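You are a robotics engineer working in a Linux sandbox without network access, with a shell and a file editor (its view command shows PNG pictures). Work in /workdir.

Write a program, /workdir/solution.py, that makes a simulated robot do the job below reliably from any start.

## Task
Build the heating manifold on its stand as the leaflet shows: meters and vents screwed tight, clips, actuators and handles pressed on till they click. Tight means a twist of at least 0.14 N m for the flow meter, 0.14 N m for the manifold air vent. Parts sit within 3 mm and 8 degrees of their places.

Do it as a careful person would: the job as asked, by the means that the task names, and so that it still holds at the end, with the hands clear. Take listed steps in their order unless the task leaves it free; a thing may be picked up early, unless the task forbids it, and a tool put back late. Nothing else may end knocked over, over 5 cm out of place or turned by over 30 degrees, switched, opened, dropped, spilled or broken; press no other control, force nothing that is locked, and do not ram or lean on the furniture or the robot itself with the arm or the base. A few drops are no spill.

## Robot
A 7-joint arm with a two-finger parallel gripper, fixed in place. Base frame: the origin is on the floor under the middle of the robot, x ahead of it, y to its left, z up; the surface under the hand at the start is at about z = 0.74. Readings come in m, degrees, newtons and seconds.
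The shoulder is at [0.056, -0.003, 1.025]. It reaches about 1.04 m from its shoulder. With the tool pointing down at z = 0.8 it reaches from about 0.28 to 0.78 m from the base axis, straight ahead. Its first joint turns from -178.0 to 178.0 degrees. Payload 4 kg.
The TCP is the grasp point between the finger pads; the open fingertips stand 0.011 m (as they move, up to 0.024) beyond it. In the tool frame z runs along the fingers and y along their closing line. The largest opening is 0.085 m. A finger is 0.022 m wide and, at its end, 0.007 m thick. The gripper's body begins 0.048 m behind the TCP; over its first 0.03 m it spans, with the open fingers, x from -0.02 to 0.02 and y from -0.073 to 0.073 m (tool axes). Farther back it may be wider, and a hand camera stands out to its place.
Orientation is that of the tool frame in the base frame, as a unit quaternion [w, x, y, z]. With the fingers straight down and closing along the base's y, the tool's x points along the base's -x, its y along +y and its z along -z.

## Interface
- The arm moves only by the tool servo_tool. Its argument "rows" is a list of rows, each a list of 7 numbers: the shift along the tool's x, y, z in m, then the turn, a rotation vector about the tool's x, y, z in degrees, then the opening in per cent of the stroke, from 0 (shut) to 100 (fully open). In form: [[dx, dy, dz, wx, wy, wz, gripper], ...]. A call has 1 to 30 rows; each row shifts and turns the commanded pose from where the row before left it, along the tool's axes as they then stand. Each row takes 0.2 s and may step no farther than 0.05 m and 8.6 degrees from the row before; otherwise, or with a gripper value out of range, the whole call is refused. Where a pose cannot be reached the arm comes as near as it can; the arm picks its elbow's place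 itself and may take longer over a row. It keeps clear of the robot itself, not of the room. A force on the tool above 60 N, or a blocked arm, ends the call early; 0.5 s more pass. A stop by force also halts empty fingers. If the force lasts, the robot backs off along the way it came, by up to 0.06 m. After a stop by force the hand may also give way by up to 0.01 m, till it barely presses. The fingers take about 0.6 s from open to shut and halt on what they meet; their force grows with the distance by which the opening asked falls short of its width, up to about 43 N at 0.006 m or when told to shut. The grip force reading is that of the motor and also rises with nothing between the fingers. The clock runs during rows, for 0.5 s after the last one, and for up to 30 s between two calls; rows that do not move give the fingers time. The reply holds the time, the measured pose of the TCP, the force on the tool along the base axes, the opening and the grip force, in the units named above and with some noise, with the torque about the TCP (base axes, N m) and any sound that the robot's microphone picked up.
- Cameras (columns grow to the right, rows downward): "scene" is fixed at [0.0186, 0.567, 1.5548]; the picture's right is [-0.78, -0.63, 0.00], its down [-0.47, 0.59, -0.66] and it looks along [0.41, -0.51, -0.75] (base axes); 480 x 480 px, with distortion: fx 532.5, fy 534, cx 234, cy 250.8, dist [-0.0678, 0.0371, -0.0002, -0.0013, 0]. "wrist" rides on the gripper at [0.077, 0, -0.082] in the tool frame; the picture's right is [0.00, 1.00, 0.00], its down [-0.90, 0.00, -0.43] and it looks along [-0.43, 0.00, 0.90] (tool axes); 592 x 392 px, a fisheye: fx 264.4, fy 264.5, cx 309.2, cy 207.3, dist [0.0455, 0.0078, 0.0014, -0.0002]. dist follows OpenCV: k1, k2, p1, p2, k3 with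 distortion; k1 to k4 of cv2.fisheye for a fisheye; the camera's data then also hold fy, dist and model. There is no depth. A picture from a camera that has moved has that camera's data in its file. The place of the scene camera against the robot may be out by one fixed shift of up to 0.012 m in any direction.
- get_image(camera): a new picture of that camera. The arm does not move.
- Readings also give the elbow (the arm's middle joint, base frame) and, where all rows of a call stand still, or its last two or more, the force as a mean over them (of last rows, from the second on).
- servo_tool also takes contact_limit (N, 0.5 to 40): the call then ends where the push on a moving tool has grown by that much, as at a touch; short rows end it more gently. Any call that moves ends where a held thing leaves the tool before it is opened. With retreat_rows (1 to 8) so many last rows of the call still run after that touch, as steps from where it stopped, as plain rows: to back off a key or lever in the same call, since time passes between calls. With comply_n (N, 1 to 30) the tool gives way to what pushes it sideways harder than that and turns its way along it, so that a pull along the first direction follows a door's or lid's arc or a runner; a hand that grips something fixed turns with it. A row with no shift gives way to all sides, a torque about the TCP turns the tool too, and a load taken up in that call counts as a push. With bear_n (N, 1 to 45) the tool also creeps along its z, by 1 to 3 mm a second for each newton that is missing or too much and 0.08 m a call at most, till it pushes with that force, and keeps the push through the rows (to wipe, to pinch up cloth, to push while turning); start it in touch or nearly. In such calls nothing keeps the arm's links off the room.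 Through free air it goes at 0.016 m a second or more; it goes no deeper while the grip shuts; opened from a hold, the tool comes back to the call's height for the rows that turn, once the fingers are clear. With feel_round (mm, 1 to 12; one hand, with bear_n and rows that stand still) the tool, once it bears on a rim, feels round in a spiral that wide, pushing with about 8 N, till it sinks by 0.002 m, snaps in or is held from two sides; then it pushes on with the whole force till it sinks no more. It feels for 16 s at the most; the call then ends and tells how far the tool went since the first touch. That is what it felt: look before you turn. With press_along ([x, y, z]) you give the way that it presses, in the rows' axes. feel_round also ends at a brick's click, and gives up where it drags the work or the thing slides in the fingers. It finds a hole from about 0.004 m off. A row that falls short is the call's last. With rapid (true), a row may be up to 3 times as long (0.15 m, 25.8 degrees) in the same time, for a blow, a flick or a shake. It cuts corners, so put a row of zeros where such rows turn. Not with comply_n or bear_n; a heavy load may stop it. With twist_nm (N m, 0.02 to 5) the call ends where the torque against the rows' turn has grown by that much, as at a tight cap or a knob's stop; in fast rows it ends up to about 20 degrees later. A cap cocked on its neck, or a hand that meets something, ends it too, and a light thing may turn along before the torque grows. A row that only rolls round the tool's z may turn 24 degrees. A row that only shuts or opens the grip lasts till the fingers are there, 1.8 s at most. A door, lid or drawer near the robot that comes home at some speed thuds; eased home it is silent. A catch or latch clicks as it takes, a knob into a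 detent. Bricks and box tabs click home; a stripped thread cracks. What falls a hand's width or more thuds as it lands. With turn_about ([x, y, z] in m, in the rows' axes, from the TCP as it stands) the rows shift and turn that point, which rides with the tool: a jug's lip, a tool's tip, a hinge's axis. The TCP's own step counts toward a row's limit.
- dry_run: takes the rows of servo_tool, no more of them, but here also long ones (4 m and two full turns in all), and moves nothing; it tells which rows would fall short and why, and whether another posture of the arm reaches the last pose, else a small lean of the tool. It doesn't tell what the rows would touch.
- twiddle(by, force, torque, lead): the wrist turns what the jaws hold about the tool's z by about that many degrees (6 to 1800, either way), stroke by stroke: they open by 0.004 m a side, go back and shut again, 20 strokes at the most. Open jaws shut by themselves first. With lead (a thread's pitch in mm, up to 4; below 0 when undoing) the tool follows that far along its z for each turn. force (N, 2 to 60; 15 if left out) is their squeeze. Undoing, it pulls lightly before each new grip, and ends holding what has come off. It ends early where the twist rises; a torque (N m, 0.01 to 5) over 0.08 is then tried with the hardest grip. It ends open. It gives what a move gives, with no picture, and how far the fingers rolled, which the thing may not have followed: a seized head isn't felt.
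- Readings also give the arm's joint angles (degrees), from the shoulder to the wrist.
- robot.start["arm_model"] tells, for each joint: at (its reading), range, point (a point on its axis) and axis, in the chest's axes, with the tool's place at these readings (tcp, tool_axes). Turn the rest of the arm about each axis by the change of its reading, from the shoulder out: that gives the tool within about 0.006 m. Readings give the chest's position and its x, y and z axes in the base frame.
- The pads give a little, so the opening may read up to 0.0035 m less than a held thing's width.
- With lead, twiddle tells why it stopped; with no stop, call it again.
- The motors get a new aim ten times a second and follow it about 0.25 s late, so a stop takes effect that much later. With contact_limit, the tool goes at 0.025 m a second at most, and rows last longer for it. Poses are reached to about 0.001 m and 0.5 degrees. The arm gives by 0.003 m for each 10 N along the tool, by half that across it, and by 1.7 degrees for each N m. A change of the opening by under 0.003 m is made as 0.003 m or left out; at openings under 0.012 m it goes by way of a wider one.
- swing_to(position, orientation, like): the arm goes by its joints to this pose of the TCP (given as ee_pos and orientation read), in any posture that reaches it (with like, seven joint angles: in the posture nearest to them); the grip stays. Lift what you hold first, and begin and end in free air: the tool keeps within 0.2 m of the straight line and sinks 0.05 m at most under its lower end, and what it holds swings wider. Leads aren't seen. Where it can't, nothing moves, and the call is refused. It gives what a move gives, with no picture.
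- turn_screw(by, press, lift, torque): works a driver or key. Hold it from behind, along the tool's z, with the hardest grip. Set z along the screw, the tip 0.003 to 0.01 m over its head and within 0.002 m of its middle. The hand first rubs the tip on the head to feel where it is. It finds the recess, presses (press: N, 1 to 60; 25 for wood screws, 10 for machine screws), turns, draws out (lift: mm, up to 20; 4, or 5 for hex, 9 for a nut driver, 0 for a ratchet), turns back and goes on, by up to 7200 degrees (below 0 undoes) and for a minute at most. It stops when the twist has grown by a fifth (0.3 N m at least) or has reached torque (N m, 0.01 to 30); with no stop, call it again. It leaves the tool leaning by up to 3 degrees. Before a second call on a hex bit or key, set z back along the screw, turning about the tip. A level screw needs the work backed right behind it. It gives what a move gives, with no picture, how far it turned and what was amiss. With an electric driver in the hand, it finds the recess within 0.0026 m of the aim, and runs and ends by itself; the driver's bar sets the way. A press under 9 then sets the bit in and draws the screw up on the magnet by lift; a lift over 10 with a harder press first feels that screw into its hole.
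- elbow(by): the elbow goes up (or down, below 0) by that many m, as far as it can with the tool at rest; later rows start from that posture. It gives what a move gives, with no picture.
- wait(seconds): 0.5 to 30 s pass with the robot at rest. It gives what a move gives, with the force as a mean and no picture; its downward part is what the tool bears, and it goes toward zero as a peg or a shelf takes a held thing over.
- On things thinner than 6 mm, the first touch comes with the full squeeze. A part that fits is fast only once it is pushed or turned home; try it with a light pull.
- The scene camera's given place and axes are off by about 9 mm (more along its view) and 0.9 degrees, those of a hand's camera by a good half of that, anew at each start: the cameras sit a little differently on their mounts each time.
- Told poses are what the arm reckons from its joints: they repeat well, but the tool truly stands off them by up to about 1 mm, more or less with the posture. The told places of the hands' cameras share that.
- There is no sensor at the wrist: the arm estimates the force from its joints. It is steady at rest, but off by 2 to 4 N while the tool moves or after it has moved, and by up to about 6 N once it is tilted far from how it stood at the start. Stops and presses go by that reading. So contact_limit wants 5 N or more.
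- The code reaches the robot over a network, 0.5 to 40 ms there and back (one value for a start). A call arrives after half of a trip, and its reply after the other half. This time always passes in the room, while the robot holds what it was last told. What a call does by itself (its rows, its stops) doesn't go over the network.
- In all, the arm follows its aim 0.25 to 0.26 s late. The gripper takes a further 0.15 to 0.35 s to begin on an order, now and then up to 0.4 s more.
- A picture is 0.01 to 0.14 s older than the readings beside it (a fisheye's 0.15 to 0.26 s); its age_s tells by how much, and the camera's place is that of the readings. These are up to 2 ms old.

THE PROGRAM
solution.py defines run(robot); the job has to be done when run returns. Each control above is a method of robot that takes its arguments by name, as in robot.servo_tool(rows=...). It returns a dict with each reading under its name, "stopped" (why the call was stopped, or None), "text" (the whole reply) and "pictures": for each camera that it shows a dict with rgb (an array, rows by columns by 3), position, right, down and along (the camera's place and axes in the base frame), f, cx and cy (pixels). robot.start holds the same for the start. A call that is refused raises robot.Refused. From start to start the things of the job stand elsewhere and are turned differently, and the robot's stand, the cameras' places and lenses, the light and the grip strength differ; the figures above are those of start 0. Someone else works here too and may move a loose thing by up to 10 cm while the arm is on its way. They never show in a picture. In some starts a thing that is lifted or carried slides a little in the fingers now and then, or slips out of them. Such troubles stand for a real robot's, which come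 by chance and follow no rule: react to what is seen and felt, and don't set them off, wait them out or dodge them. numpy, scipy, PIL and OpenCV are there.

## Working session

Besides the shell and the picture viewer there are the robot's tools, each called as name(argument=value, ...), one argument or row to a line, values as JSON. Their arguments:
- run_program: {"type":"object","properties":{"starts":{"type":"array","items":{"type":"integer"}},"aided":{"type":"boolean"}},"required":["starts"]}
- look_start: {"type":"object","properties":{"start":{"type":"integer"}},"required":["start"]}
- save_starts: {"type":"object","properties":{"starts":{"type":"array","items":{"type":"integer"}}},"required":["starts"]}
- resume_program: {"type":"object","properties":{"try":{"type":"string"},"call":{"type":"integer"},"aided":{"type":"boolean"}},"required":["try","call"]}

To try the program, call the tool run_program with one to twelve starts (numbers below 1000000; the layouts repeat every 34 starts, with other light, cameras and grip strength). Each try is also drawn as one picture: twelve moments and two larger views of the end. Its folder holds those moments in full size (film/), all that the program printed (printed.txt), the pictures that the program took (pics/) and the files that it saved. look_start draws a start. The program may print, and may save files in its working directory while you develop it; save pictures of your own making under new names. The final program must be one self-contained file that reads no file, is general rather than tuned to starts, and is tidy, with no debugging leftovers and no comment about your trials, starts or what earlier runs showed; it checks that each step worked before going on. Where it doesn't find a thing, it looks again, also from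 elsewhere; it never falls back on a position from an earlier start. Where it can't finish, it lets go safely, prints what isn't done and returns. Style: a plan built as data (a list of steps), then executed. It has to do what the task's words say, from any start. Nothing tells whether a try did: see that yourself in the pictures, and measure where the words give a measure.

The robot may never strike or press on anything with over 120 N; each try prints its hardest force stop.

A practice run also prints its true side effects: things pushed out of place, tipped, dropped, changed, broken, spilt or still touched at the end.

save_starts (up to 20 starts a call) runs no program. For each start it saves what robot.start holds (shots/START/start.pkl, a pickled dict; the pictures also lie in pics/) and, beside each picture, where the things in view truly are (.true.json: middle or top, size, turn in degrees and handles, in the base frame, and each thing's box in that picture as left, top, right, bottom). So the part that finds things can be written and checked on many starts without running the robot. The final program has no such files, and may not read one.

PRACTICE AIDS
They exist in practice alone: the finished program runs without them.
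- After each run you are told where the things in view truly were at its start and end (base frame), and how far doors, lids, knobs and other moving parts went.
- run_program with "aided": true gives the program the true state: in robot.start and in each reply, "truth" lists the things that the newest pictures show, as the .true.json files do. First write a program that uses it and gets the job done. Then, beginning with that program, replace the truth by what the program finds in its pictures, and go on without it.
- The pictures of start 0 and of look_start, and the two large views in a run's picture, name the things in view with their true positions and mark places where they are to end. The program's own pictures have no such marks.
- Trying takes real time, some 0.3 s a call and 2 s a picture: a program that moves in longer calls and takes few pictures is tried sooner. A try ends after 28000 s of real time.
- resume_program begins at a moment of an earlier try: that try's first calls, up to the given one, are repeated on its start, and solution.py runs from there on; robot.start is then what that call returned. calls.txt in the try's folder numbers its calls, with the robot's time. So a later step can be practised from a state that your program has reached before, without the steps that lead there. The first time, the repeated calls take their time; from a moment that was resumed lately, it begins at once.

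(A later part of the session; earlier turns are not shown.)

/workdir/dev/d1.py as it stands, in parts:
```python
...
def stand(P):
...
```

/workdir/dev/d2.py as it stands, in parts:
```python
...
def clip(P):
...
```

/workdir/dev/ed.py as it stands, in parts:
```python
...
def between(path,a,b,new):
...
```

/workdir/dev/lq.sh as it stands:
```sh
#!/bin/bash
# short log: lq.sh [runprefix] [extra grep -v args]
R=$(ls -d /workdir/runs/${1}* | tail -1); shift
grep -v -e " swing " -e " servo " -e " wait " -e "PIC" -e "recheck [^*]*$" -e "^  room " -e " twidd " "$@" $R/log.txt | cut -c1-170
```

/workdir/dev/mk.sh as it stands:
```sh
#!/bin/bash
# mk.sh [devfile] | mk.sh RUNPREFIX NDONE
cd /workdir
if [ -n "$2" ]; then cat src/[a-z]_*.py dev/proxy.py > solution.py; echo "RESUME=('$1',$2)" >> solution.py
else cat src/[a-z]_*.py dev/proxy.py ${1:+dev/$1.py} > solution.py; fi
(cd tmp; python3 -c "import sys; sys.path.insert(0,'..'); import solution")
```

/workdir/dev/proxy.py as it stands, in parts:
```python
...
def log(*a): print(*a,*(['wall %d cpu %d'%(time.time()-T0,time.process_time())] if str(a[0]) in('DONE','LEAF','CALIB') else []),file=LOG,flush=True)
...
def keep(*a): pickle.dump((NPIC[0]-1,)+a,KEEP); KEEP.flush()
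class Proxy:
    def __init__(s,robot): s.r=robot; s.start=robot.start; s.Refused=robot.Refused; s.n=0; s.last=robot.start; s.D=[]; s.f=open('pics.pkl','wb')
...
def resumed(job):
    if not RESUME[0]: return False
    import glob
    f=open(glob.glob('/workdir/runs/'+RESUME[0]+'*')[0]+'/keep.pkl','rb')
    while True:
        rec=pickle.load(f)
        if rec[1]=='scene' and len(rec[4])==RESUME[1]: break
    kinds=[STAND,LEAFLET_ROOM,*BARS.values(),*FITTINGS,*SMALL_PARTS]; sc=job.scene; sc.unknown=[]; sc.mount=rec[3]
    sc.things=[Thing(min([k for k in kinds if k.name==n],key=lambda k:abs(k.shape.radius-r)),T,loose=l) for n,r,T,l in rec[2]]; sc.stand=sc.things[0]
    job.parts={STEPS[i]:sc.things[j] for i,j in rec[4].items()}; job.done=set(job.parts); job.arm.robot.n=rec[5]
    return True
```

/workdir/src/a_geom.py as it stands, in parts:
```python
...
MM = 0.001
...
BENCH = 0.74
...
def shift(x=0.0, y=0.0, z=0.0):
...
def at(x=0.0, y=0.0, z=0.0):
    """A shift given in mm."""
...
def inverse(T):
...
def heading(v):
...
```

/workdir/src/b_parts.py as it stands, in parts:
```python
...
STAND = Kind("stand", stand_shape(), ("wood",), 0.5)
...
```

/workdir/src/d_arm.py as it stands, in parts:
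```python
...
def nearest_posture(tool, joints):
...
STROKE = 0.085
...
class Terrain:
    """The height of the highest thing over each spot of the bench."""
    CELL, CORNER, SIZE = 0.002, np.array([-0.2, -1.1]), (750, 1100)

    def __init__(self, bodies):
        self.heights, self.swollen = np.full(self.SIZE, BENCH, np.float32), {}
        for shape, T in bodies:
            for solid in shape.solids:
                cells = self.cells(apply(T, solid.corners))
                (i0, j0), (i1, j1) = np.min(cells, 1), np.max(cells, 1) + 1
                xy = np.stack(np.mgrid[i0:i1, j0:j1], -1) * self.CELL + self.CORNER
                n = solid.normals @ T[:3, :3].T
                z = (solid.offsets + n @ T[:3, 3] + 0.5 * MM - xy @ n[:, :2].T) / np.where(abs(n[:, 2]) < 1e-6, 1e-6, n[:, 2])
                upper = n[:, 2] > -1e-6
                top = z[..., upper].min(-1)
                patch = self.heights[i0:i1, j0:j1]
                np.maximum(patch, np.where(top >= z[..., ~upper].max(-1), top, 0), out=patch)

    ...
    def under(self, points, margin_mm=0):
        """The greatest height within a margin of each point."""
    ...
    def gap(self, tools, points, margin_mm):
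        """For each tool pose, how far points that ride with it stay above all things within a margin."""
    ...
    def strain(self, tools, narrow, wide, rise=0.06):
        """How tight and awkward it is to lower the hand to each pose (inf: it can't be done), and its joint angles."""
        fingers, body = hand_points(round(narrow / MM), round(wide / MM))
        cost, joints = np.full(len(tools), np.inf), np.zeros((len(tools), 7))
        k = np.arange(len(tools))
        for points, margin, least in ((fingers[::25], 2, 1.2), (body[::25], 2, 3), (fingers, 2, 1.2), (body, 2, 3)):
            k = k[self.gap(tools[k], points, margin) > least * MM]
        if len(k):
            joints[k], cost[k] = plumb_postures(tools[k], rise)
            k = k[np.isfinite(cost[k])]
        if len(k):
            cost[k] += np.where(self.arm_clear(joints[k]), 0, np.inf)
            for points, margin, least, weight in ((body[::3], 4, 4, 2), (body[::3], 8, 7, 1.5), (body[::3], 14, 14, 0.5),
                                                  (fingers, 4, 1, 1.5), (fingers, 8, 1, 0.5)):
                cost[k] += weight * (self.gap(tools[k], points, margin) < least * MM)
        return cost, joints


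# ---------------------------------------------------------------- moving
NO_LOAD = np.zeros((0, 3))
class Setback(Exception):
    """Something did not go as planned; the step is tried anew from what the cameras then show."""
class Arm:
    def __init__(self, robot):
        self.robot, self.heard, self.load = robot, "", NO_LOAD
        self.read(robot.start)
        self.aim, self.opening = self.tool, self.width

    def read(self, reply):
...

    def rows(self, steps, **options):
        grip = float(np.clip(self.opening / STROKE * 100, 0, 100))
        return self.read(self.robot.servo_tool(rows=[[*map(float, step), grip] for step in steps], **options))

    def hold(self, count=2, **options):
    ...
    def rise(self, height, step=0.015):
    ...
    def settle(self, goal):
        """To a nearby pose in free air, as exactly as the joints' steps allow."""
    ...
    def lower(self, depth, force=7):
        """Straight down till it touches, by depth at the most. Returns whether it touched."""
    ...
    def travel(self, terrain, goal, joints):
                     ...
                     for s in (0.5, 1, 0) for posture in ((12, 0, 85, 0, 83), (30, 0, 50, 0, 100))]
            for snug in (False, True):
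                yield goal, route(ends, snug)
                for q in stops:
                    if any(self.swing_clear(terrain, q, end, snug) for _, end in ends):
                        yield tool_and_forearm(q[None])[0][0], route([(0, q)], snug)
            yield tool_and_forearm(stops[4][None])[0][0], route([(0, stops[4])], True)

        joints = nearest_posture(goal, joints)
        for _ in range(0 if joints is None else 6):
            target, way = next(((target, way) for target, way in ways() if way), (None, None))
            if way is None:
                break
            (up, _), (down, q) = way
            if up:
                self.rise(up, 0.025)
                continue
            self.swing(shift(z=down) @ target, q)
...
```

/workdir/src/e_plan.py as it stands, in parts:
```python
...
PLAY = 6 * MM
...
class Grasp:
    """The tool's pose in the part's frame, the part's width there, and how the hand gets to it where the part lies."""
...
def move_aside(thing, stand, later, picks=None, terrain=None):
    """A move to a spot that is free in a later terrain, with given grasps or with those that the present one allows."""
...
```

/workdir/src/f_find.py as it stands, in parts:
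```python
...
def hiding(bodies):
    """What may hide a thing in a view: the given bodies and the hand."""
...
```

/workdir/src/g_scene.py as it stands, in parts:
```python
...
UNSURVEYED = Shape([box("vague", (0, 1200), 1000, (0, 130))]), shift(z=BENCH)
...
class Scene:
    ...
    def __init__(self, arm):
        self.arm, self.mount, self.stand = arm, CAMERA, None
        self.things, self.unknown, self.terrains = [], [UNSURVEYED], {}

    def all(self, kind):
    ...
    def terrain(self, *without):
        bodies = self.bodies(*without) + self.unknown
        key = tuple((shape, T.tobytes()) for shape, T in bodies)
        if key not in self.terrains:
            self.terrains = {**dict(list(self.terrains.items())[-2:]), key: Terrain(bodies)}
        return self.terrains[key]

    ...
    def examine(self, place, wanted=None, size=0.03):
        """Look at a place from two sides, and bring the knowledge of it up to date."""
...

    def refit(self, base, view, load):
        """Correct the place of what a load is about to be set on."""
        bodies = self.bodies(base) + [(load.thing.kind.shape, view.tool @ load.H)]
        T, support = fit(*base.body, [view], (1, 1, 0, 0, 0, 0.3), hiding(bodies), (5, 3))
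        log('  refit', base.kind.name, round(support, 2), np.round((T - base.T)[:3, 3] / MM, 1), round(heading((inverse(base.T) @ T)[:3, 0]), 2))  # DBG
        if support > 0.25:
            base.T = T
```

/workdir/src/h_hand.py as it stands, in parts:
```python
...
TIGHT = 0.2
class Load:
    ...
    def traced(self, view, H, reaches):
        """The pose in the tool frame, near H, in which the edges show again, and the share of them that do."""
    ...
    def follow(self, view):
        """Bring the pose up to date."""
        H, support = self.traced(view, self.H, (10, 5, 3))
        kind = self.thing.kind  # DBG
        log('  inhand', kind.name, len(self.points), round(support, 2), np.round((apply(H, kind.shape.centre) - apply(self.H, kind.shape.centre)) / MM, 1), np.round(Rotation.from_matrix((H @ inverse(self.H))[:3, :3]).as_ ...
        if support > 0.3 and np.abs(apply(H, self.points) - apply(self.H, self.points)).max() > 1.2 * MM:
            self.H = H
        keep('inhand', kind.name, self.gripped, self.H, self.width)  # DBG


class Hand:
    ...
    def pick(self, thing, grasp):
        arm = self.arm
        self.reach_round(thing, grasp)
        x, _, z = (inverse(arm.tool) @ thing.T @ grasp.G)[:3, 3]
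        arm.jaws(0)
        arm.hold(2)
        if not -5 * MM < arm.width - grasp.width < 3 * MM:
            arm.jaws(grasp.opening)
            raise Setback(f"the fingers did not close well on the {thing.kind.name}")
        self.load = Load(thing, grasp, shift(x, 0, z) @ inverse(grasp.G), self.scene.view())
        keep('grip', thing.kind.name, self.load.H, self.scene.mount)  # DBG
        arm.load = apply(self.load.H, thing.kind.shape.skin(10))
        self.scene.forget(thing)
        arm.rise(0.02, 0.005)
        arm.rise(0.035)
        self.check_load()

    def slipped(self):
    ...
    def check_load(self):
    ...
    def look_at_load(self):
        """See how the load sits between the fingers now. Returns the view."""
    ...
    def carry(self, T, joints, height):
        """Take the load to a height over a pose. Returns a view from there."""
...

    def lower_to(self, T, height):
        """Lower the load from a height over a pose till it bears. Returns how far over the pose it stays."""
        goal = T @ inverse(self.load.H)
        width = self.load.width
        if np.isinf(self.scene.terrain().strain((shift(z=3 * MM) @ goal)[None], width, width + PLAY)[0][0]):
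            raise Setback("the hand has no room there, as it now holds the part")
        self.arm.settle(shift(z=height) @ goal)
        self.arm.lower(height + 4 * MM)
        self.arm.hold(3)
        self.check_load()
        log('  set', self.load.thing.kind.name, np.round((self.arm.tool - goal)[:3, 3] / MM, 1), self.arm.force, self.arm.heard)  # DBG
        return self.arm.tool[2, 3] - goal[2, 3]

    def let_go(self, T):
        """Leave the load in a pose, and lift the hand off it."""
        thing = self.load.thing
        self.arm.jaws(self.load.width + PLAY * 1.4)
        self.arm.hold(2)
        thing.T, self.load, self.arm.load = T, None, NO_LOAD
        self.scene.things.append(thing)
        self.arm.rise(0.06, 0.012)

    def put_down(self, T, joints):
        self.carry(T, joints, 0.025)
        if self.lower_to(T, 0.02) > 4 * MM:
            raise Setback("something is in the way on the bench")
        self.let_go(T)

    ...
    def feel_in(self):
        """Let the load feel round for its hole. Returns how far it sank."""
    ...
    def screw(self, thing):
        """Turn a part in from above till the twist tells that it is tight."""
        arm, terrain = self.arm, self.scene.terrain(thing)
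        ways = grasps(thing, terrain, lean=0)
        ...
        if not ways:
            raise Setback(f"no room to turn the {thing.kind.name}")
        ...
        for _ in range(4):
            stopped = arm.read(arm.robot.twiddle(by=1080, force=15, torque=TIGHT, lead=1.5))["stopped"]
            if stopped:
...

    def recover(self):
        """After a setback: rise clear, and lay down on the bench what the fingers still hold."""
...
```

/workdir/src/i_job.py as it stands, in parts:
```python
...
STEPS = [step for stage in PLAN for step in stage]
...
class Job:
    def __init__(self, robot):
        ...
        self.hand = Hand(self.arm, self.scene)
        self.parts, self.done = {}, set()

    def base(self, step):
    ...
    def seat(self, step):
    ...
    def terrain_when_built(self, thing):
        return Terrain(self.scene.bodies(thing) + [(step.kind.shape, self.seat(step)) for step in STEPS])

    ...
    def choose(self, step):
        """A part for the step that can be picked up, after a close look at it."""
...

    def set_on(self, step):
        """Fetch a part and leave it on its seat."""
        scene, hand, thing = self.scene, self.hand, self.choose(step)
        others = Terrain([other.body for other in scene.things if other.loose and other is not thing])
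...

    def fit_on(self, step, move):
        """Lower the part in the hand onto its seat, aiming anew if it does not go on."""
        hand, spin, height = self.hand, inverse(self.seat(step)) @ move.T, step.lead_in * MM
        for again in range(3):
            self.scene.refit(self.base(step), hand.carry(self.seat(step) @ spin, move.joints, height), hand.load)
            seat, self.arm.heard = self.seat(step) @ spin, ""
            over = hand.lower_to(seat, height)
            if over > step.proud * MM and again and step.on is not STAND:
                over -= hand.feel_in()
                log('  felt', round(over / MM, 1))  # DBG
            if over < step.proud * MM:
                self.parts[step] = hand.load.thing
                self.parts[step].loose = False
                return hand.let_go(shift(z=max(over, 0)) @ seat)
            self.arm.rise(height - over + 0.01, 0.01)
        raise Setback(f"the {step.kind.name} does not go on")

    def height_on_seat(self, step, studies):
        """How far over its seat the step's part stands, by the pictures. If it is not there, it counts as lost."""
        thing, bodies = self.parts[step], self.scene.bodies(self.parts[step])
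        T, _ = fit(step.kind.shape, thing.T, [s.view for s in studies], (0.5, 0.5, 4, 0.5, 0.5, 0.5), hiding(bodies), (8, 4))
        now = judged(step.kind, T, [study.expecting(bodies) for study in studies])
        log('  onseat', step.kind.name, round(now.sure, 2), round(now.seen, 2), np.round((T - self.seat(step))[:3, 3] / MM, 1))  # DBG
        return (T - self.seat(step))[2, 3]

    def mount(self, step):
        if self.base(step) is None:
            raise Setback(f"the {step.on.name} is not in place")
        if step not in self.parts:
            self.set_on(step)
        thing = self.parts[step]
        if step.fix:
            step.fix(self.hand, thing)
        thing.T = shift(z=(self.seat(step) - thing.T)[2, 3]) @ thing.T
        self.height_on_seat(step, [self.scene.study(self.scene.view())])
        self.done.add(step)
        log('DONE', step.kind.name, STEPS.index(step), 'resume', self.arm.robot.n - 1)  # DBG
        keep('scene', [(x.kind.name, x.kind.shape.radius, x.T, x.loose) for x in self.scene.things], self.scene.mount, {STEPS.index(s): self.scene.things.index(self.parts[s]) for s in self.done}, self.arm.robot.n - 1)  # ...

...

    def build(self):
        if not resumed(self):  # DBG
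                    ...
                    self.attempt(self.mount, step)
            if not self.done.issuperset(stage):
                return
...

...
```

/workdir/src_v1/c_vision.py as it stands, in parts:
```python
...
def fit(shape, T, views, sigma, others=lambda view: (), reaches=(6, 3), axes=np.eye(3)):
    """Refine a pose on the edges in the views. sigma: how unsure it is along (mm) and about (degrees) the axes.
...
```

```bash
cd /workdir; cat > tmp/e.py <<'EOF'
import sys; sys.path.insert(0,'/workdir')
from dev.ed import *
# --- arm
sub('d_arm.py','''    """The height of the highest thing over each spot of the bench."""''','''    """The height of the highest thing over each spot of the bench, and the tool poses at which something went wrong."""''')
sub('d_arm.py','''    def __init__(self, bodies):
        self.heights, self.swollen = np.full(self.SIZE, BENCH, np.float32), {}''','''    def __init__(self, bodies, mishaps=()):
        self.heights, self.swollen, self.mishaps = np.full(self.SIZE, BENCH, np.float32), {}, mishaps''')
sub('d_arm.py','''                cost[k] += weight * (self.gap(tools[k], points, margin) < least * MM)
''','''                cost[k] += weight * (self.gap(tools[k], points, margin) < least * MM)
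        for tool in self.mishaps:
            cost += 1.5 * (np.abs(tools - tool)[:, :2] * (1, 1, 1, 12) < 0.35).all((1, 2))
''')
sub('d_arm.py','''        self.aim, self.opening = self.tool, self.width
''','''        self.aim, self.bound_for, self.opening = self.tool, self.tool, self.width
''')
sub('d_arm.py','''    def rows(self, steps, **options):
        grip = float(np.clip(self.opening / STROKE * 100, 0, 100))
        return self.read(self.robot.servo_tool(rows=[[*map(float, step), grip] for step in steps], **options))
''','''    def order(self, control, **arguments):
        try:
            return self.read(control(**arguments))
        except self.robot.Refused as refusal:
            raise Setback(str(refusal)) from None

    def rows(self, steps, **options):
        grip = float(np.clip(self.opening / STROKE * 100, 0, 100))
        return self.order(self.robot.servo_tool, rows=[[*map(float, step), grip] for step in steps], **options)
''')
sub('d_arm.py','''        joints = nearest_posture(goal, joints)
        for _ in''','''        self.bound_for, joints = goal, nearest_posture(goal, joints)
        for _ in''')
# --- scene
sub('g_scene.py','self.things, self.unknown, self.terrains = [], [UNSURVEYED], {}','self.things, self.unknown, self.mishaps, self.terrains = [], [UNSURVEYED], [], {}')
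sub('g_scene.py','key: Terrain(bodies)}','key: Terrain(bodies, self.mishaps)}')
between('g_scene.py','    def refit(self, base, view, load):',None,'''    def refitted(self, base, view, load):
        """The pose of what a load is about to be set on, as it shows from the hand's present posture."""
        bodies = self.bodies(base) + [(load.thing.kind.shape, view.tool @ load.H)]
        T, support = fit(*base.body, [view], (0.5, 0.5, 0, 0, 0, 0.1), hiding(bodies), (5, 3))
        log('  refit', base.kind.name, round(support, 2), np.round((T - base.T)[:3, 3] / MM, 1), round(heading((inverse(base.T) @ T)[:3, 0]), 2))  # DBG
        return T if support > 0.25 else base.T
''')
# --- hand
sub('h_hand.py','''        H, support = self.traced(view, self.H, (10, 5, 3))
''','''        if len(self.points) < 12:
            return
        H, support = self.traced(view, self.H, (10, 5, 3))
''')
sub('h_hand.py','.max() > 1.2 * MM','.max() > 2.5 * MM')
sub('h_hand.py','''        arm.rise(0.02, 0.005)
        arm.rise(0.035)
        self.check_load()
''','''        if arm.move(shift(z=0.015) @ arm.aim, 0.005, contact_limit=20) and not self.slipped():
            self.let_go(thing.T)
            raise Setback(f"the {thing.kind.name} is stuck")
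        self.check_load()
        arm.rise(0.04)
        self.check_load()
''')
between('h_hand.py','    def lower_to(self','    def let_go','''    def lower_to(self, T, height, beyond):
        """Lower the load from a height over a pose till it bears, or that far beyond. Returns how far over the pose it stays."""
        goal = T @ inverse(self.load.H)
        width = self.load.width
        if np.isinf(self.scene.terrain().strain((shift(z=3 * MM) @ goal)[None], width, width + PLAY)[0][0]):
            raise Setback("the hand has no room there, as it now holds the part")
        self.arm.settle(shift(z=height) @ goal)
        touched = self.arm.lower(height + beyond)
        self.arm.hold(3)
        self.check_load()
        log('  set', self.load.thing.kind.name, touched, np.round((self.arm.tool - goal)[:3, 3] / MM, 1), self.arm.force, self.arm.heard)  # DBG
        return self.arm.tool[2, 3] - goal[2, 3]

''')
sub('h_hand.py','self.lower_to(T, 0.02) > 4 * MM','self.lower_to(T, 0.02, 0.012) > 4 * MM')
sub('h_hand.py','arm.read(arm.robot.twiddle(by=1080, force=15, torque=TIGHT, lead=1.5))["stopped"]','arm.order(arm.robot.twiddle, by=1080, force=15, torque=TIGHT, lead=1.5)["stopped"]')
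between('h_hand.py','    def recover(self):',None,'''    def lay_down(self):
        """Leave the load on a free spot of the bench, in whichever rest the present grip allows."""
        scene, load = self.scene, self.load
        self.look_at_load()
        held = [Grasp(inverse(load.H), load.width, 0, joints=self.arm.joints)]
        moves_by_drop = (move_aside(load.thing, at(z=drop) @ scene.stand.T, scene.terrain(), held) for drop in (0, 3, 7, 15))
        move = next(filter(None, moves_by_drop), None)
        if move is None:
            raise Setback(f"no place to lay the {load.thing.kind.name} down")
        self.put_down(move.T, move.joints)

    def back_off(self):
        self.arm.aim = self.arm.tool
        if self.arm.tool[2, 3] < self.scene.terrain().under(self.arm.tool[:3, 3], 44) + 0.07:
            self.arm.rise(0.05, 0.01)

    def recover(self):
        """After a setback: rise clear, lay down what the fingers still hold, and look for what they have lost."""
        arm, scene = self.arm, self.scene
        for _ in range(3):
            scene.mishaps.append(arm.bound_for)
            self.back_off()
            if self.load and not self.slipped():
                with contextlib.suppress(Setback):
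                    self.lay_down()
            if not self.load:
                return
            if self.slipped():
                break
        else:
            arm.lower(arm.tool[2, 3] - BENCH)
            self.let_go(arm.tool @ self.load.H)
        self.load, arm.load = None, NO_LOAD
        scene.examine(np.r_[arm.tool[:2, 3], BENCH], size=0.1)
''')
# --- job
between('i_job.py','    def fit_on(self','    def build(self)','''    def fit_on(self, step, move):
        """Lower the part in the hand onto its seat, aiming anew if it does not go on."""
        hand, spin, height = self.hand, inverse(self.seat(step)) @ move.T, step.lead_in * MM
        for again in range(3):
            view = hand.carry(self.seat(step) @ spin, move.joints, height)
            seat, self.arm.heard = self.scene.refitted(self.base(step), view, hand.load) @ step.place @ spin, ""
            over = hand.lower_to(seat, height, 0.008)
            if over > step.proud * MM and again and step.on is not STAND:
                over -= hand.feel_in()
                log('  felt', round(over / MM, 1))  # DBG
            if -6 * MM < over < step.proud * MM:
                return hand.let_go(shift(z=max(over, 0)) @ seat)
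            self.arm.rise(height - over + 0.01, 0.01)
        raise Setback(f"the {step.kind.name} does not go on")

    def mount(self, step):
        """Set a part on and fix it. Till it is fixed it counts as loose, so that a new try takes it off again."""
        if self.base(step) is None:
            raise Setback(f"the {step.on.name} is not in place")
        thing = self.choose(step)
        self.set_on(step, thing)
        if step.fix:
            step.fix(self.hand, thing)
        thing.T, thing.loose = shift(z=(self.seat(step) - thing.T)[2, 3]) @ thing.T, False
        self.done[step] = thing
        self.scene.view()  # DBG
        log('DONE', step.kind.name, STEPS.index(step), 'resume', self.arm.robot.n - 1)  # DBG
        keep('scene', [(x.kind.name, x.kind.shape.radius, x.T, x.loose) for x in self.scene.things], self.scene.mount, {STEPS.index(s): self.scene.things.index(self.done[s]) for s in self.done}, self.arm.robot.n - 1)  # DBG

    def attempt(self, action, *arguments):
        try:
            action(*arguments)
        except Setback as setback:
            print("Setback:", setback)
            log('SETBACK', setback)  # DBG
            self.hand.recover()

''')
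sub('i_job.py','self.parts, self.done = {}, set()','self.done = {}')
sub('i_job.py','''    def set_on(self, step):
        """Fetch a part and leave it on its seat."""
        scene, hand, thing = self.scene, self.hand, self.choose(step)''','''    def set_on(self, step, thing):
        """Fetch a part and leave it on its seat."""
        scene, hand = self.scene, self.hand''')
sub('i_job.py','if not self.done.issuperset(stage):','if any(step not in self.done for step in stage):')
sub('i_job.py','''        return Terrain(self.scene.bodies(thing) + [(step.kind.shape, self.seat(step)) for step in STEPS])''','''        return Terrain(self.scene.bodies(thing) + [(step.kind.shape, self.seat(step)) for step in STEPS], self.scene.mishaps)''')
sub('/workdir/dev/proxy.py','job.parts={STEPS[i]:sc.things[j] for i,j in rec[4].items()}; job.done=set(job.parts);','job.done={STEPS[i]:sc.things[j] for i,j in rec[4].items()};')
EOF
python3 tmp/e.py && dev/mk.sh && echo ok; grep -e "refit" runs/029_start3/log.txt | cut -c1-100 | head -30
```

```text
ok
  refit stand 0.5 [0.  0.1 0. ] -0.29
  refit stand 0.41 [ 0.1 -0.2  0. ] -0.07
  refit return bar 0.51 [ 0.2 -0.2 -0. ] 0.07
  refit return bar 0.57 [ 0.2  0.2 -0. ] -0.06
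  refit flow bar 0.59 [ 0.3 -0.1 -0. ] -0.08
  refit flow bar 0.63 [ 0.4  0.2 -0. ] -0.04
  refit return bar 0.39 [-0.6  0.1  0. ] -0.04
  refit flow bar 0.48 [-0.5 -0.   0. ] 0.04
  refit flow bar 0.47 [-0.3  0.2  0. ] 0.0
  refit flow bar 0.4 [ 0.5 -0.9  0. ] -0.34
  refit flow bar 0.4 [-0.6  1.2  0. ] 0.78
  refit flow bar 0.37 [-0.4 -0.6  0. ] 0.09
  refit flow bar 0.37 [ 0.3 -0.7 -0. ] 0.05
  refit flow bar 0.52 [ 0.1  0.7 -0. ] -0.27
  refit flow bar 0.24 [-0.   0.1 -0. ] -0.09
  refit return bar 0.51 [0.5 0.4 0. ] 0.01
  refit return bar 0.5 [-0.1 -0.4  0. ] 0.0
  refit flow bar 0.33 [0.1 0.4 0. ] -0.11
  refit return bar 0.47 [-1.3 -0.2 -0. ] 0.33
  refit return bar 0.44 [0.8 0.1 0. ] 0.07
  refit return bar 0.37 [ 0.9 -0.1  0. ] 0.21
```

run_program(
  starts=[5,21,23],
  aided=true,
)

```text
start 5: the program ran to its end; ended at 2253 s after 1443 calls; force stops 0; side effects: none; picture: runs/030_start5/film.png
truly, at the start (base frame, m): flow bar middle [0.285, 0.392, 0.782], turned -90.0 degrees; return bar middle [0.488, 0.034, 0.776], turned 171.0 degrees; red lock ring middle [0.489, 0.596, 0.747], turned -118.0 degrees; red lock ring middle [0.548, 0.737, 0.747], turned -45.0 degrees; red lock ring middle [0.358, 0.298, 0.747], turned -16.0 degrees; saddle clip middle [0.339, 0.43, 0.748], turned -179.0 degrees; saddle clip middle [0.215, 0.325, 0.748], turned 13.0 degrees; saddle clip middle [0.418, -0.16, 0.748], turned 77.0 degrees; saddle clip middle [0.422, -0.279, 0.748], turned -8.0 degrees; flow meter middle [0.635, 0.441, 0.751], turned 19.0 degrees; valve actuator middle [0.499, -0.269, 0.76], turned 163.0 degrees; flow meter middle [0.508, 0.444, 0.751], turned -166.0 degrees; valve actuator middle [0.735, -0.082,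 0.76], turned 180.0 degrees; flow meter middle [0.393, 0.408, 0.751], turned -1.0 degrees; valve actuator middle [0.36, -0.063, 0.76], turned 107.0 degrees; manifold air vent middle [0.691, 0.545, 0.754], turned 63.0 degrees
truly, at the end (base frame, m): flow bar middle [0.52, 0.207, 0.857], turned -90.0 degrees; return bar middle [0.43, 0.207, 0.802], turned -90.0 degrees; red lock ring middle [0.489, 0.596, 0.747], turned -118.0 degrees; red lock ring middle [0.548, 0.737, 0.747], turned -45.0 degrees; red lock ring middle [0.358, 0.298, 0.747], turned -16.0 degrees; saddle clip middle [0.43, 0.288, 0.814], turned 90.0 degrees; saddle clip middle [0.52, 0.288, 0.869], turned 90.0 degrees; saddle clip middle [0.52, 0.112, 0.869], turned 90.0 degrees; saddle clip middle [0.555, -0.2, 0.758], turned -60.0 degrees; flow meter middle [0.635, 0.441, 0.751], turned 19.0 degrees; valve actuator middle [0.499, -0.269, 0.76], turned 163.0 degrees; flow meter middle [0.508, 0.444, 0.751], turned -166.0 degrees; valve actuator middle [0.735, -0.082, 0.76], turned 180.0 degrees; flow meter middle [0.393, 0.408, 0.751], turned -1.0 degrees; valve actuator middle [0.36, -0.063, 0.76], turned 107.0 degrees; manifold air vent middle [0.691, 0.545, 0.754], turned 63.0 degrees
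Setback: something is in the way on the bench
Setback: the held thing left the tool; the commanded pose is now the measured one
Setback: no saddle clip can be picked up
Setback: no saddle clip can be picked up
Setback: the held thing left the tool; the commanded pose is now the measured one
Setback: no saddle clip can be picked up
Not done: ['saddle clip', 'blue handle', 'red handle', 'flow meter', 'flow meter', 'flow meter', 'lock ring', 'lock ring', 'lock ring', 'air vent', 'air vent', 'actuator', 'actuator', 'actuator']

start 21: the program ran to its end; ended at 1360 s after 828 calls; force stops 0; side effects: none; picture: runs/030_start21/film.png
truly, at the start (base frame, m): flow bar middle [0.208, 0.408, 0.782], turned -45.0 degrees; return bar middle [0.476, 0.139, 0.782], turned -45.0 degrees; red lock ring middle [0.318, 0.586, 0.747], turned 26.0 degrees; red lock ring middle [0.245, 0.64, 0.747], turned -15.0 degrees; red lock ring middle [0.338, 0.405, 0.747], turned -92.0 degrees; saddle clip middle [0.167, 0.545, 0.748], turned -76.0 degrees; saddle clip middle [0.625, 0.459, 0.748], turned 19.0 degrees; saddle clip middle [0.401, 0.121, 0.748], turned -115.0 degrees; saddle clip middle [0.64, 0.342, 0.748], turned 44.0 degrees; flow meter middle [0.273, 0.774, 0.751], turned -79.0 degrees; valve actuator middle [0.348, 0.192, 0.76], turned -45.0 degrees; flow meter middle [0.46, 0.624, 0.751], turned 142.0 degrees; valve actuator middle [0.683, 0.099, 0.76], turned -61.0 degrees; flow meter middle [0.242, 0.278, 0.751], turned 95.0 degrees; valve actuator middle [0.809, 0.189, 0.76], turned -16.0 degrees; manifold air vent middle [0.061, 0.559, 0.754], turned 150.0 degrees
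truly, at the end (base frame, m): flow bar middle [0.505, 0.443, 0.857], turned -45.0 degrees; return bar middle [0.441, 0.38, 0.802], turned -45.0 degrees; red lock ring middle [0.318, 0.586, 0.747], turned 26.0 degrees; red lock ring middle [0.245, 0.64, 0.747], turned -15.0 degrees; red lock ring middle [0.338, 0.405, 0.747], turned -92.0 degrees; saddle clip middle [0.383, 0.437, 0.814], turned -44.0 degrees; saddle clip middle [0.571, 0.376, 0.869], turned -45.0 degrees; saddle clip middle [0.447, 0.501, 0.869], turned -45.0 degrees; saddle clip middle [0.508, 0.313, 0.814], turned -45.0 degrees; flow meter middle [0.273, 0.774, 0.751], turned -79.0 degrees; valve actuator middle [0.348, 0.192, 0.76], turned -45.0 degrees; flow meter middle [0.46, 0.624, 0.751], turned 142.0 degrees; valve actuator middle [0.683, 0.099, 0.76], turned -61.0 degrees; flow meter middle [0.242, 0.278, 0.751], turned 95.0 degrees; valve actuator middle [0.809, 0.189, 0.76], turned -16.0 degrees; manifold air vent middle [0.061, 0.559, 0.754], turned 150.0 degrees
Setback: no free way for the arm
Setback: something is in the way on the bench
Setback: no blue handle can be picked up
Setback: no blue handle can be picked up
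Setback: no blue handle can be picked up
Setback: no blue handle can be picked up
Setback: no blue handle can be picked up
Setback: no blue handle can be picked up
Not done: ['blue handle', 'flow meter', 'flow meter', 'flow meter', 'lock ring', 'lock ring', 'lock ring', 'air vent', 'air vent', 'actuator', 'actuator', 'actuator']

start 23: the program ran to its end; ended at 3253 s after 1786 calls; force stops 0; side effects: none; picture: runs/030_start23/film.png
truly, at the start (base frame, m): flow bar middle [0.335, 0.192, 0.782], turned -90.0 degrees; return bar middle [0.335, -0.188, 0.782], turned -90.0 degrees; red lock ring middle [0.401, 0.387, 0.747], turned -166.0 degrees; red lock ring middle [0.418, 0.201, 0.747], turned -59.0 degrees; red lock ring middle [0.694, 0.163, 0.747], turned 36.0 degrees; saddle clip middle [0.283, 0.133, 0.748], turned 17.0 degrees; saddle clip middle [0.522, 0.449, 0.748], turned 117.0 degrees; saddle clip middle [0.59, -0.423, 0.748], turned -23.0 degrees; saddle clip middle [0.474, -0.16, 0.748], turned 96.0 degrees; flow meter middle [0.506, 0.165, 0.751], turned 78.0 degrees; valve actuator middle [0.412, -0.089, 0.76], turned -77.0 degrees; flow meter middle [0.341, 0.423, 0.751], turned 160.0 degrees; valve actuator middle [0.331, -0.454, 0.76], turned -160.0 degrees; flow meter middle [0.464, 0.345, 0.776], turned -57.0 degrees; valve actuator middle [0.664, -0.132, 0.76], turned -169.0 degrees; manifold air vent middle [0.512, 0.367, 0.754], turned 105.0 degrees
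truly, at the end (base frame, m): flow bar middle [0.57, 0.007, 0.857], turned -90.0 degrees; return bar middle [0.48, 0.006, 0.802], turned -90.0 degrees; red lock ring middle [0.569, -0.049, 0.909], turned 136.0 degrees; red lock ring middle [0.569, 0.001, 0.909], turned -68.0 degrees; red lock ring middle [0.569, 0.051, 0.909], turned -20.0 degrees; saddle clip middle [0.48, 0.088, 0.814], turned 90.0 degrees; saddle clip middle [0.57, 0.088, 0.869], turned -90.0 degrees; saddle clip middle [0.48, -0.088, 0.814], turned -90.0 degrees; saddle clip middle [0.57, -0.088, 0.869], turned -90.0 degrees; flow meter middle [0.569, 0.051, 0.91], turned -174.0 degrees; valve actuator middle [0.48, 0.05, 0.851], turned -52.0 degrees; flow meter middle [0.57, -0.049, 0.91], turned -176.0 degrees; valve actuator middle [0.48, 0.0, 0.851], turned -90.0 degrees; flow meter middle [0.57, 0.001, 0.91], turned -89.0 degrees; valve actuator middle [0.48, -0.05, 0.851], turned 54.0 degrees; manifold air vent middle [0.48, -0.128, 0.852], turned -80.0 degrees
Setback: no free way for the arm
Setback: no free way for the arm
Setback: the held thing left the tool; the commanded pose is now the measured one
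Setback: the held thing left the tool; the commanded pose is now the measured one
Setback: the red handle has slipped out
Setback: the air vent has slipped out
Setback: no free way for the arm
Not done: []
```

```bash
cd /workdir; for r in runs/030*; do echo $r; grep -e SETB -e REFUSED $r/log.txt | cut -c1-150; grep DONE $r/log.txt | tail -1; done
```

```text
runs/030_start21
SETBACK no free way for the arm
SETBACK something is in the way on the bench
REFUSED swing_to swing<travel<carry it found no way there; nothing moved [70.4, 27.8, 5.4, 112.8, 112.3, -26.0, 98.6] [0.1696, 0.5361, 0.901] {'positi
REFUSED swing_to swing<swing<travel it found no way there; nothing moved [38.6, 25.9, -1.0, 118.8, 73.0, -24.7, 39.8] [0.4115, 0.4517, 0.9403] {'posit
SETBACK no blue handle can be picked up
SETBACK no blue handle can be picked up
SETBACK no blue handle can be picked up
SETBACK no blue handle can be picked up
SETBACK no blue handle can be picked up
SETBACK no blue handle can be picked up
DONE red handle 7 resume 794 wall 1098 cpu 171
runs/030_start23
SETBACK no free way for the arm
SETBACK no free way for the arm
SETBACK the held thing left the tool; the commanded pose is now the measured one
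REFUSED swing_to swing<travel<carry it found no way there; nothing moved [28.3, 52.4, 0.3, 78.9, -48.1, 47.3, -75.6] [0.5329, 0.4453, 0.8206] {'positi
SETBACK the held thing left the tool; the commanded pose is now the measured one
REFUSED swing_to swing<travel<carry it found no way there; nothing moved [59.0, 61.1, 1.6, 77.1, -65.0, -22.4, 46.6] [0.5794, 0.627, 0.8172] {'positio
SETBACK the red handle has slipped out
SETBACK the air vent has slipped out
REFUSED swing_to swing<travel<carry it found no way there; nothing moved [35.2, 40.1, -15.7, 118.3, -52.8, -27.6, 39.2] [0.5039, 0.3648, 0.8268] {'pos
SETBACK no free way for the arm
REFUSED swing_to swing<travel<carry it found no way there; nothing moved [-46.6, 31.3, -4.5, 123.7, 64.7, -33.0, -28.1] [0.554, -0.2394, 0.9017] {'pos
REFUSED swing_to swing<swing<travel it found no way there; nothing moved [-46.6, 31.3, -4.5, 123.7, 64.7, -33.0, -28.1] [0.554, -0.2394, 0.9017] {'pos
DONE actuator 17 resume 1780 wall 2630 cpu 179
runs/030_start5
SETBACK something is in the way on the bench
SETBACK the held thing left the tool; the commanded pose is now the measured one
REFUSED swing_to swing<travel<carry it found no way there; nothing moved [-39.9, 37.3, -2.0, 117.9, -75.3, 31.4, -46.1] [0.5213, -0.1598, 0.8208] {'po
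REFUSED swing_to swing<swing<travel it found no way there; nothing moved [-39.9, 37.3, -2.0, 117.9, -75.3, 31.4, -46.1] [0.5213, -0.1598, 0.8208] {'po
REFUSED swing_to swing<swing<travel it found no way there; nothing moved [-16.2, 34.3, 0.6, 119.9, -79.8, -7.5, -7.6] [0.5414, -0.1857, 0.8165] {'posi
SETBACK no saddle clip can be picked up
SETBACK no saddle clip can be picked up
SETBACK the held thing left the tool; the commanded pose is now the measured one
SETBACK no saddle clip can be picked up
DONE saddle clip 5 resume 500 wall 706 cpu 91
```

```bash
cd /workdir
dev/lq.sh 030_start5 -e FIND -e recheck | tail -n +4 | cut -c1-150 | head -90
```

```text
MOVE return bar True cost 1.8 lean 0 0 w 0.032 [488.  34. 776.] [430. 200. 807.]
  hover return bar 0.85 0.7 [0.3 0.6 0. ] 0.1
  inhand return bar 909 0.6 [0.  0.  0.1] -0.0 w 0.0319
  refit stand 0.6 [0.1 0.3 0. ] 0.04
  set return bar True [-0.3  0.1 -0.8] [ 1.2 -0.8 -4.2] 
DONE return bar 0 resume 115 wall 251 cpu 64
MOVE flow bar True cost 0.4 lean 0 0 w 0.032 [284. 392. 783.] [520. 200. 862.]
  hover flow bar 1.33 0.52 [-0.1  0.   0. ] 0.0
  inhand flow bar 765 0.6 [-0.2  0.   4.8] 1.0 w 0.0319
  refit stand 0.46 [-0.6 -0.1  0. ] 0.04
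  set flow bar True [ 0.2  0.1 -0.7] [ 1.6 -1.4 -5.6] 
DONE flow bar 1 resume 148 wall 291 cpu 70
CALIB 0.45 [ 0.5 -1.7 -0.8] [(array([ 0.1,  0. , -0. ]), -0.1), (array([-0.3, -0.3, -0. ]), -0.15), (array([-0.3,  0.3,  0. ]), -0.06)] wall 330 cpu 7
MOVE saddle clip False cost 2.0 lean 25 25 w 0.051000000000000004 [339. 431. 748.] [333. 560. 748.]
  hover saddle clip 1.9 0.76 [ 3.2 -0.4  0. ] 1.2
  inhand saddle clip 431 0.68 [0.  0.  1.7] -14.1 w 0.0512
  set saddle clip True [0.  0.4 3.6] [ 0.  -1.1  0.3] 
MOVE saddle clip False cost 3.0 lean 39 50 w 0.051000000000000004 [315. 560. 748.] [315. 560. 740.]
  hover saddle clip 2.18 0.85 [ 0.6  0.1 -0. ] 0.8
  inhand saddle clip 250 0.89 [ 0.1  0.  -0.1] 0.1 w 0.0512
  set saddle clip True [-0.  -0.2  0.1] [-1.9  0.2  1. ] 
MOVE saddle clip True cost 3.3 lean 0 0 w 0.051000000000000004 [315. 560. 758.] [430. 289. 796.]
  hover saddle clip 0.94 0.82 [ 0.6  0.6 -0. ] 0.2
  inhand saddle clip 298 0.67 [ 0.2  0.  -0.2] -0.2 w 0.0508
  refit return bar 0.58 [-0.2  0.3  0. ] -0.07
  set saddle clip True [ 0.4 -0.4  2.1] [ 0.7 -0.7  0.5] 
  press saddle clip [ 0.6  0.3 -1.9] [-2.9 -3.7 15.2] heard: snap
DONE saddle clip 2 resume 270 wall 453 cpu 81
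MOVE saddle clip False cost 3.4 lean 39 50 w 0.051000000000000004 [ 418. -160.  748.] [ 515. -160.  740.]
  hover saddle clip 0.55 0.85 [-0.1 -0.1  0. ] 0.1
  inhand saddle clip 346 0.61 [ 4.6  0.  -1.7] 11.8 w 0.0508
  set saddle clip True [0.5 0.2 5.4] [ 1.1 -0.6 -0.6] heard: snap
SETBACK something is in the way on the bench
  inhand saddle clip 346 0.63 [ 0.8  0.  -0.8] 0.7 w 0.0508
  inhand saddle clip 346 0.57 [ 1.1  0.  -1. ] 1.0 w 0.0508
  set saddle clip True [-0.5  0.5  5.5] [ 0.9  0.3 -0.9] heard: snap
  inhand saddle clip 346 0.62 [ 0.8  0.  -0.8] 0.8 w 0.0508
  inhand saddle clip 346 0.59 [ 0.9  0.  -0.9] 0.8 w 0.0508
  set saddle clip True [ 0.3 -0.5  5.4] [1.7 0.8 0.4] heard: snap
  inhand saddle clip 346 0.63 [ 0.8 -0.  -0.8] 0.8 w 0.0508
  inhand saddle clip 346 0.64 [ 0.6  0.  -0.6] 0.8 w 0.0508
  set saddle clip True [0.2 0.7 5.3] [ 1.2 -0.7 -0.7] heard: snap
MOVE saddle clip False cost 2.1 lean 5 5 w 0.051000000000000004 [214. 326. 748.] [297. 560. 748.]
  hover saddle clip 2.07 0.74 [ 0.5 -0.4  0. ] 0.1
  inhand saddle clip 293 0.78 [ 0.  0. -0.] -0.1 w 0.0508
  set saddle clip True [0.4 0.7 0.1] [ 1.3 -0.1  0.2] heard: snap
MOVE saddle clip False cost 3.2 lean 34 55 w 0.051000000000000004 [315. 560. 748.] [315. 560. 740.]
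  hover saddle clip 1.26 0.84 [-0.8  0.3 -0. ] 0.2
  inhand saddle clip 309 0.79 [-0.  0.  0.] 0.0 w 0.0508
  set saddle clip True [ 0.5 -0.4 -0.2] [-0.4  1.1  1.7] heard: snap
MOVE saddle clip True cost 1.2 lean 0 0 w 0.051000000000000004 [315. 560. 758.] [520. 288. 851.]
  hover saddle clip 1.24 0.82 [ 0.5 -0.5 -0. ] 0.0
  inhand saddle clip 311 0.63 [ 0.1  0.  -0.1] -0.4 w 0.0508
  refit flow bar 0.54 [0.5 0.2 0. ] 0.06
  set saddle clip True [0.2 0.  1.8] [0.1 0.7 1.4] 
  press saddle clip [ 0.3  0.1 -1.4] [-6.3 -5.1 26.4] heard: snap
DONE saddle clip 4 resume 458 wall 664 cpu 89
MOVE saddle clip True cost 1.2 lean 0 0 w 0.051000000000000004 [ 520. -157.  758.] [520. 112. 851.]
  hover saddle clip 1.14 0.82 [ 0.1  0.1 -0. ] 0.0
  inhand saddle clip 341 0.73 [-0.1  0.  -0.1] -1.0 w 0.0508
  refit flow bar 0.8 [ 0.4 -0.3  0. ] -0.06
  set saddle clip True [ 0.5 -0.2  1.5] [0. 0. 2.] 
  press saddle clip [ 0.1  0.3 -1.4] [-4.7 -1.7 19.7] heard: snap
DONE saddle clip 5 resume 500 wall 706 cpu 91
ASIDE saddle clip [ 422. -279.  748.] [555. -80. 740.]
  hover saddle clip 0.86 0.79 [-0.3  0.1  0. ] 0.2
SETBACK the held thing left the tool; the commanded pose is now the measured one
ASIDE saddle clip [ 533. -154.  748.] [ 554. -200.  740.]
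  hover saddle clip 1.77 0.83 [ 0.3 -0.2  0. ] 0.4
REFUSED swing_to swing<travel<carry it found no way there; nothing moved [-39.9, 37.3, -2.0, 117.9, -75.3, 31.4, -46.1] [0.5213, -0.1598, 0.8208] {'po
REFUSED swing_to swing<swing<travel it found no way there; nothing moved [-39.9, 37.3, -2.0, 117.9, -75.3, 31.4, -46.1] [0.5213, -0.1598, 0.8208] {'po
REFUSED swing_to swing<swing<travel it found no way there; nothing moved [-16.2, 34.3, 0.6, 119.9, -79.8, -7.5, -7.6] [0.5414, -0.1857, 0.8165] {'posi
  inhand saddle clip 327 0.69 [0.1 0.  0.2] 0.9 w 0.0508
  set saddle clip True [ 0.3 -0.1  0. ] [-0.4  1.4  1.7] heard: snap
ASIDE saddle clip [ 555. -200.  758.] [ 554. -200.  740.]
  hover saddle clip 0.51 0.83 [ 0.2  0.3 -0. ] 0.2
  inhand saddle clip 366 0.82 [ 0.  0. -0.] -0.0 w 0.0508
  set saddle clip True [ 0.1 -0.   0.5] [ 0.9 -0.8  0.6] heard: snap
ASIDE saddle clip [ 555. -200.  758.] [ 554. -200.  740.]
  hover saddle clip 1.26 0.82 [-0.3 -0.1 -0. ] 0.2
  inhand saddle clip 308 0.88 [ 0.   0.  -0.1] -0.0 w 0.0508
  set saddle clip True [ 0.4 -0.5  0.4] [-0.4 -0.6  2.4] heard: snap
ASIDE saddle clip [ 555. -200.  758.] [ 554. -200.  740.]
  hover saddle clip 1.31 0.83 [ 0.1 -0.1 -0. ] 0.1
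  inhand saddle clip 308 0.85 [ 0.1  0.  -0.1] -0.1 w 0.0512
  set saddle clip True [0.8 0.3 0.2] [ 0.5 -1.   0.6] heard: snap
ASIDE saddle clip [ 554. -200.  758.] [ 554. -200.  740.]
  hover saddle clip 1.32 0.83 [-0.1 -0.  -0. ] 0.1
  inhand saddle clip 320 0.86 [ 0.1  0.  -0.1] -0.2 w 0.0508
  set saddle clip True [ 0.5 -0.2  0.3] [ 1.3 -0.6  1. ] heard: snap
```

```bash
cd /workdir; dev/lq.sh 030_start21 -e FIND -e recheck -e refit -e REFUSED -e "hover" | tail -n +11 | cut -c1-130 | head -70
```

```text
MOVE flow bar True cost 0.4 lean 0 0 w 0.032 [208. 408. 783.] [509. 437. 862.]
  inhand flow bar 627 0.65 [-0.  0.  0.] 0.0 w 0.032
  set flow bar True [ 0.8  0.3 -1. ] [ 1.   0.8 -3.5] 
DONE flow bar 1 resume 193 wall 381 cpu 99
CALIB 0.44 [ 1.7  0.4 -3.1] [(array([-0. , -0.1, -0. ]), 0.13), (array([-0.7,  0.7, -0. ]), 0.13), (array([0.7, 0.6, 0. ]), 0.14)]
MOVE saddle clip False cost 5.1 lean 34 55 w 0.051000000000000004 [168. 545. 748.] [618.  38. 740.]
SETBACK no free way for the arm
MOVE saddle clip False cost 0.7 lean 0 0 w 0.051000000000000004 [590. 178. 748.] [581. 164. 748.]
  inhand saddle clip 397 0.78 [-0.2  0.   0.3] -0.2 w 0.0508
  set saddle clip True [-0.4 -0.3  0.7] [1.5 1.4 1.3] 
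MOVE saddle clip False cost 4.5 lean 34 55 w 0.051000000000000004 [590. 179. 748.] [618.  38. 740.]
  inhand saddle clip 321 0.72 [-0.3  0.   0.4] -0.4 w 0.0508
  set saddle clip True [ 0.1  0.  -0.4] [1.5 1.2 1.6] 
MOVE saddle clip True cost 3.1 lean 0 0 w 0.051000000000000004 [618.  38. 758.] [507. 313. 796.]
  inhand saddle clip 274 0.76 [ 0.1  0.  -0.3] -0.5 w 0.0508
  set saddle clip True [ 0.3 -0.3  1.8] [0.4 2.3 1.9] 
  press saddle clip [-0.4  0.  -2.1] [-4.6 -3.2 21. ] heard: snap
DONE saddle clip 3 resume 367 wall 631 cpu 144
MOVE saddle clip False cost 1.6 lean 5 5 w 0.051000000000000004 [625. 458. 748.] [581. 195. 748.]
  inhand saddle clip 414 0.63 [ 0.   0.  -0.1] -0.4 w 0.0512
  set saddle clip True [0.1 0.3 0.4] [1.2 2.8 2. ] heard: snap
MOVE saddle clip False cost 3.3 lean 34 55 w 0.051000000000000004 [590. 179. 748.] [618.  38. 740.]
  inhand saddle clip 307 0.69 [ 6.6  0.  -3.1] 16.4 w 0.0508
  set saddle clip True [ 0.1 -0.1  7.7] [1.4 2.  1.1] heard: snap
SETBACK something is in the way on the bench
  inhand saddle clip 307 0.69 [ 0.8  0.  -0.8] 0.8 w 0.0508
  inhand saddle clip 307 0.66 [ 1.5  0.  -1.4] 1.6 w 0.0508
  set saddle clip True [-0.4  0.3  7.4] [2.5 1.5 1.3] heard: snap
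  inhand saddle clip 307 0.66 [ 1.6  0.  -1.4] 1.8 w 0.0508
  inhand saddle clip 307 0.67 [ 1.6  0.  -1.4] 1.6 w 0.0508
  set saddle clip True [-0.6 -0.2  7.5] [1.5 0.1 1. ] heard: snap
  inhand saddle clip 307 0.68 [ 1.4  0.  -1.3] 1.5 w 0.0508
  inhand saddle clip 307 0.68 [ 0.9  0.  -0.9] 0.8 w 0.0508
  set saddle clip True [ 0.3 -0.1  7.6] [1.5 0.3 2.2] heard: snap
MOVE saddle clip True cost 1.2 lean 0 0 w 0.051000000000000004 [619. 199. 758.] [572. 376. 851.]
  inhand saddle clip 330 0.73 [ 0.   0.  -0.1] -0.3 w 0.0508
  set saddle clip True [-0.1 -0.6  1.8] [0.8 1.6 2.8] 
  press saddle clip [ 0.2  0.8 -2.2] [-9.  -3.6 38.8] heard: snap
DONE saddle clip 5 resume 532 wall 808 cpu 155
MOVE saddle clip False cost 6.5 lean 34 55 w 0.051000000000000004 [168. 544. 748.] [618. 208. 740.]
  inhand saddle clip 322 0.71 [ 0.2 -0.  -0.1] 0.9 w 0.0508
  set saddle clip True [ 0.4  0.2 -0.7] [-0.6  3.   1.3] heard: snap
MOVE saddle clip True cost 3.3 lean 0 0 w 0.051000000000000004 [618. 208. 758.] [383. 437. 796.]
  inhand saddle clip 370 0.57 [-0.1  0.  -0. ] -0.7 w 0.0508
  set saddle clip True [-0.2 -0.8  1.6] [0.9 1.9 1.1] 
  press saddle clip [ 0.4  0.1 -1.8] [-1.3 -1.3 13.9] heard: snap
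DONE saddle clip 2 resume 604 wall 890 cpu 160
MOVE saddle clip False cost 3.5 lean 39 50 w 0.051000000000000004 [401. 121. 748.] [618. 208. 740.]
  inhand saddle clip 277 0.66 [ 0.1  0.  -0. ] -0.0 w 0.0508
  set saddle clip True [ 0.5  0.5 -0.5] [-1.1  2.1  1.3] heard: snap
MOVE saddle clip True cost 2.4 lean 0 0 w 0.051000000000000004 [618. 208. 758.] [448. 500. 851.]
  inhand saddle clip 378 0.5 [-0.4  0.   0.2] -0.8 w 0.0512
  set saddle clip True [-0.2  0.1  1.5] [-0.5  1.7  1.2] 
  press saddle clip [ 0.4  0.3 -2.1] [ -8.7 -11.4  44.4] heard: snap
DONE saddle clip 4 resume 682 wall 980 cpu 163
SETBACK no blue handle can be picked up
MOVE red handle False cost 1.3 lean 5 5 w 0.05 [726. 264. 748.] [585. 188. 747.]
  inhand red handle 218 0.76 [-0.4 -0.   0.4] 0.1 w 0.05
  set red handle True [0.7 0.2 0.2] [0.3 2.6 1.6] heard: snap
MOVE red handle False cost 4.8 lean 44 45 w 0.05 [590. 179. 747.] [618. 208. 740.]
  inhand red handle 222 0.71 [-0.3 -0.   0.3] -0.1 w 0.05
  set red handle True [ 0.1  0.2 -1.5] [-0.8  2.5  2.7] heard: snap
MOVE red handle True cost 0.3 lean 0 0 w 0.05 [618. 208. 750.] [416. 531. 885.]
  inhand red handle 274 0.73 [-0.4  0.   0.4] 0.6 w 0.0496
  set red handle True [0.4 0.4 1.5] [1.  2.6 2.2] 
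  press red handle [-0.7  1.1 -2.2] [-4.7 -5.3 27.8] heard: snap
DONE red handle 7 resume 794 wall 1098 cpu 171
SETBACK no blue handle can be picked up
SETBACK no blue handle can be picked up
SETBACK no blue handle can be picked up
```

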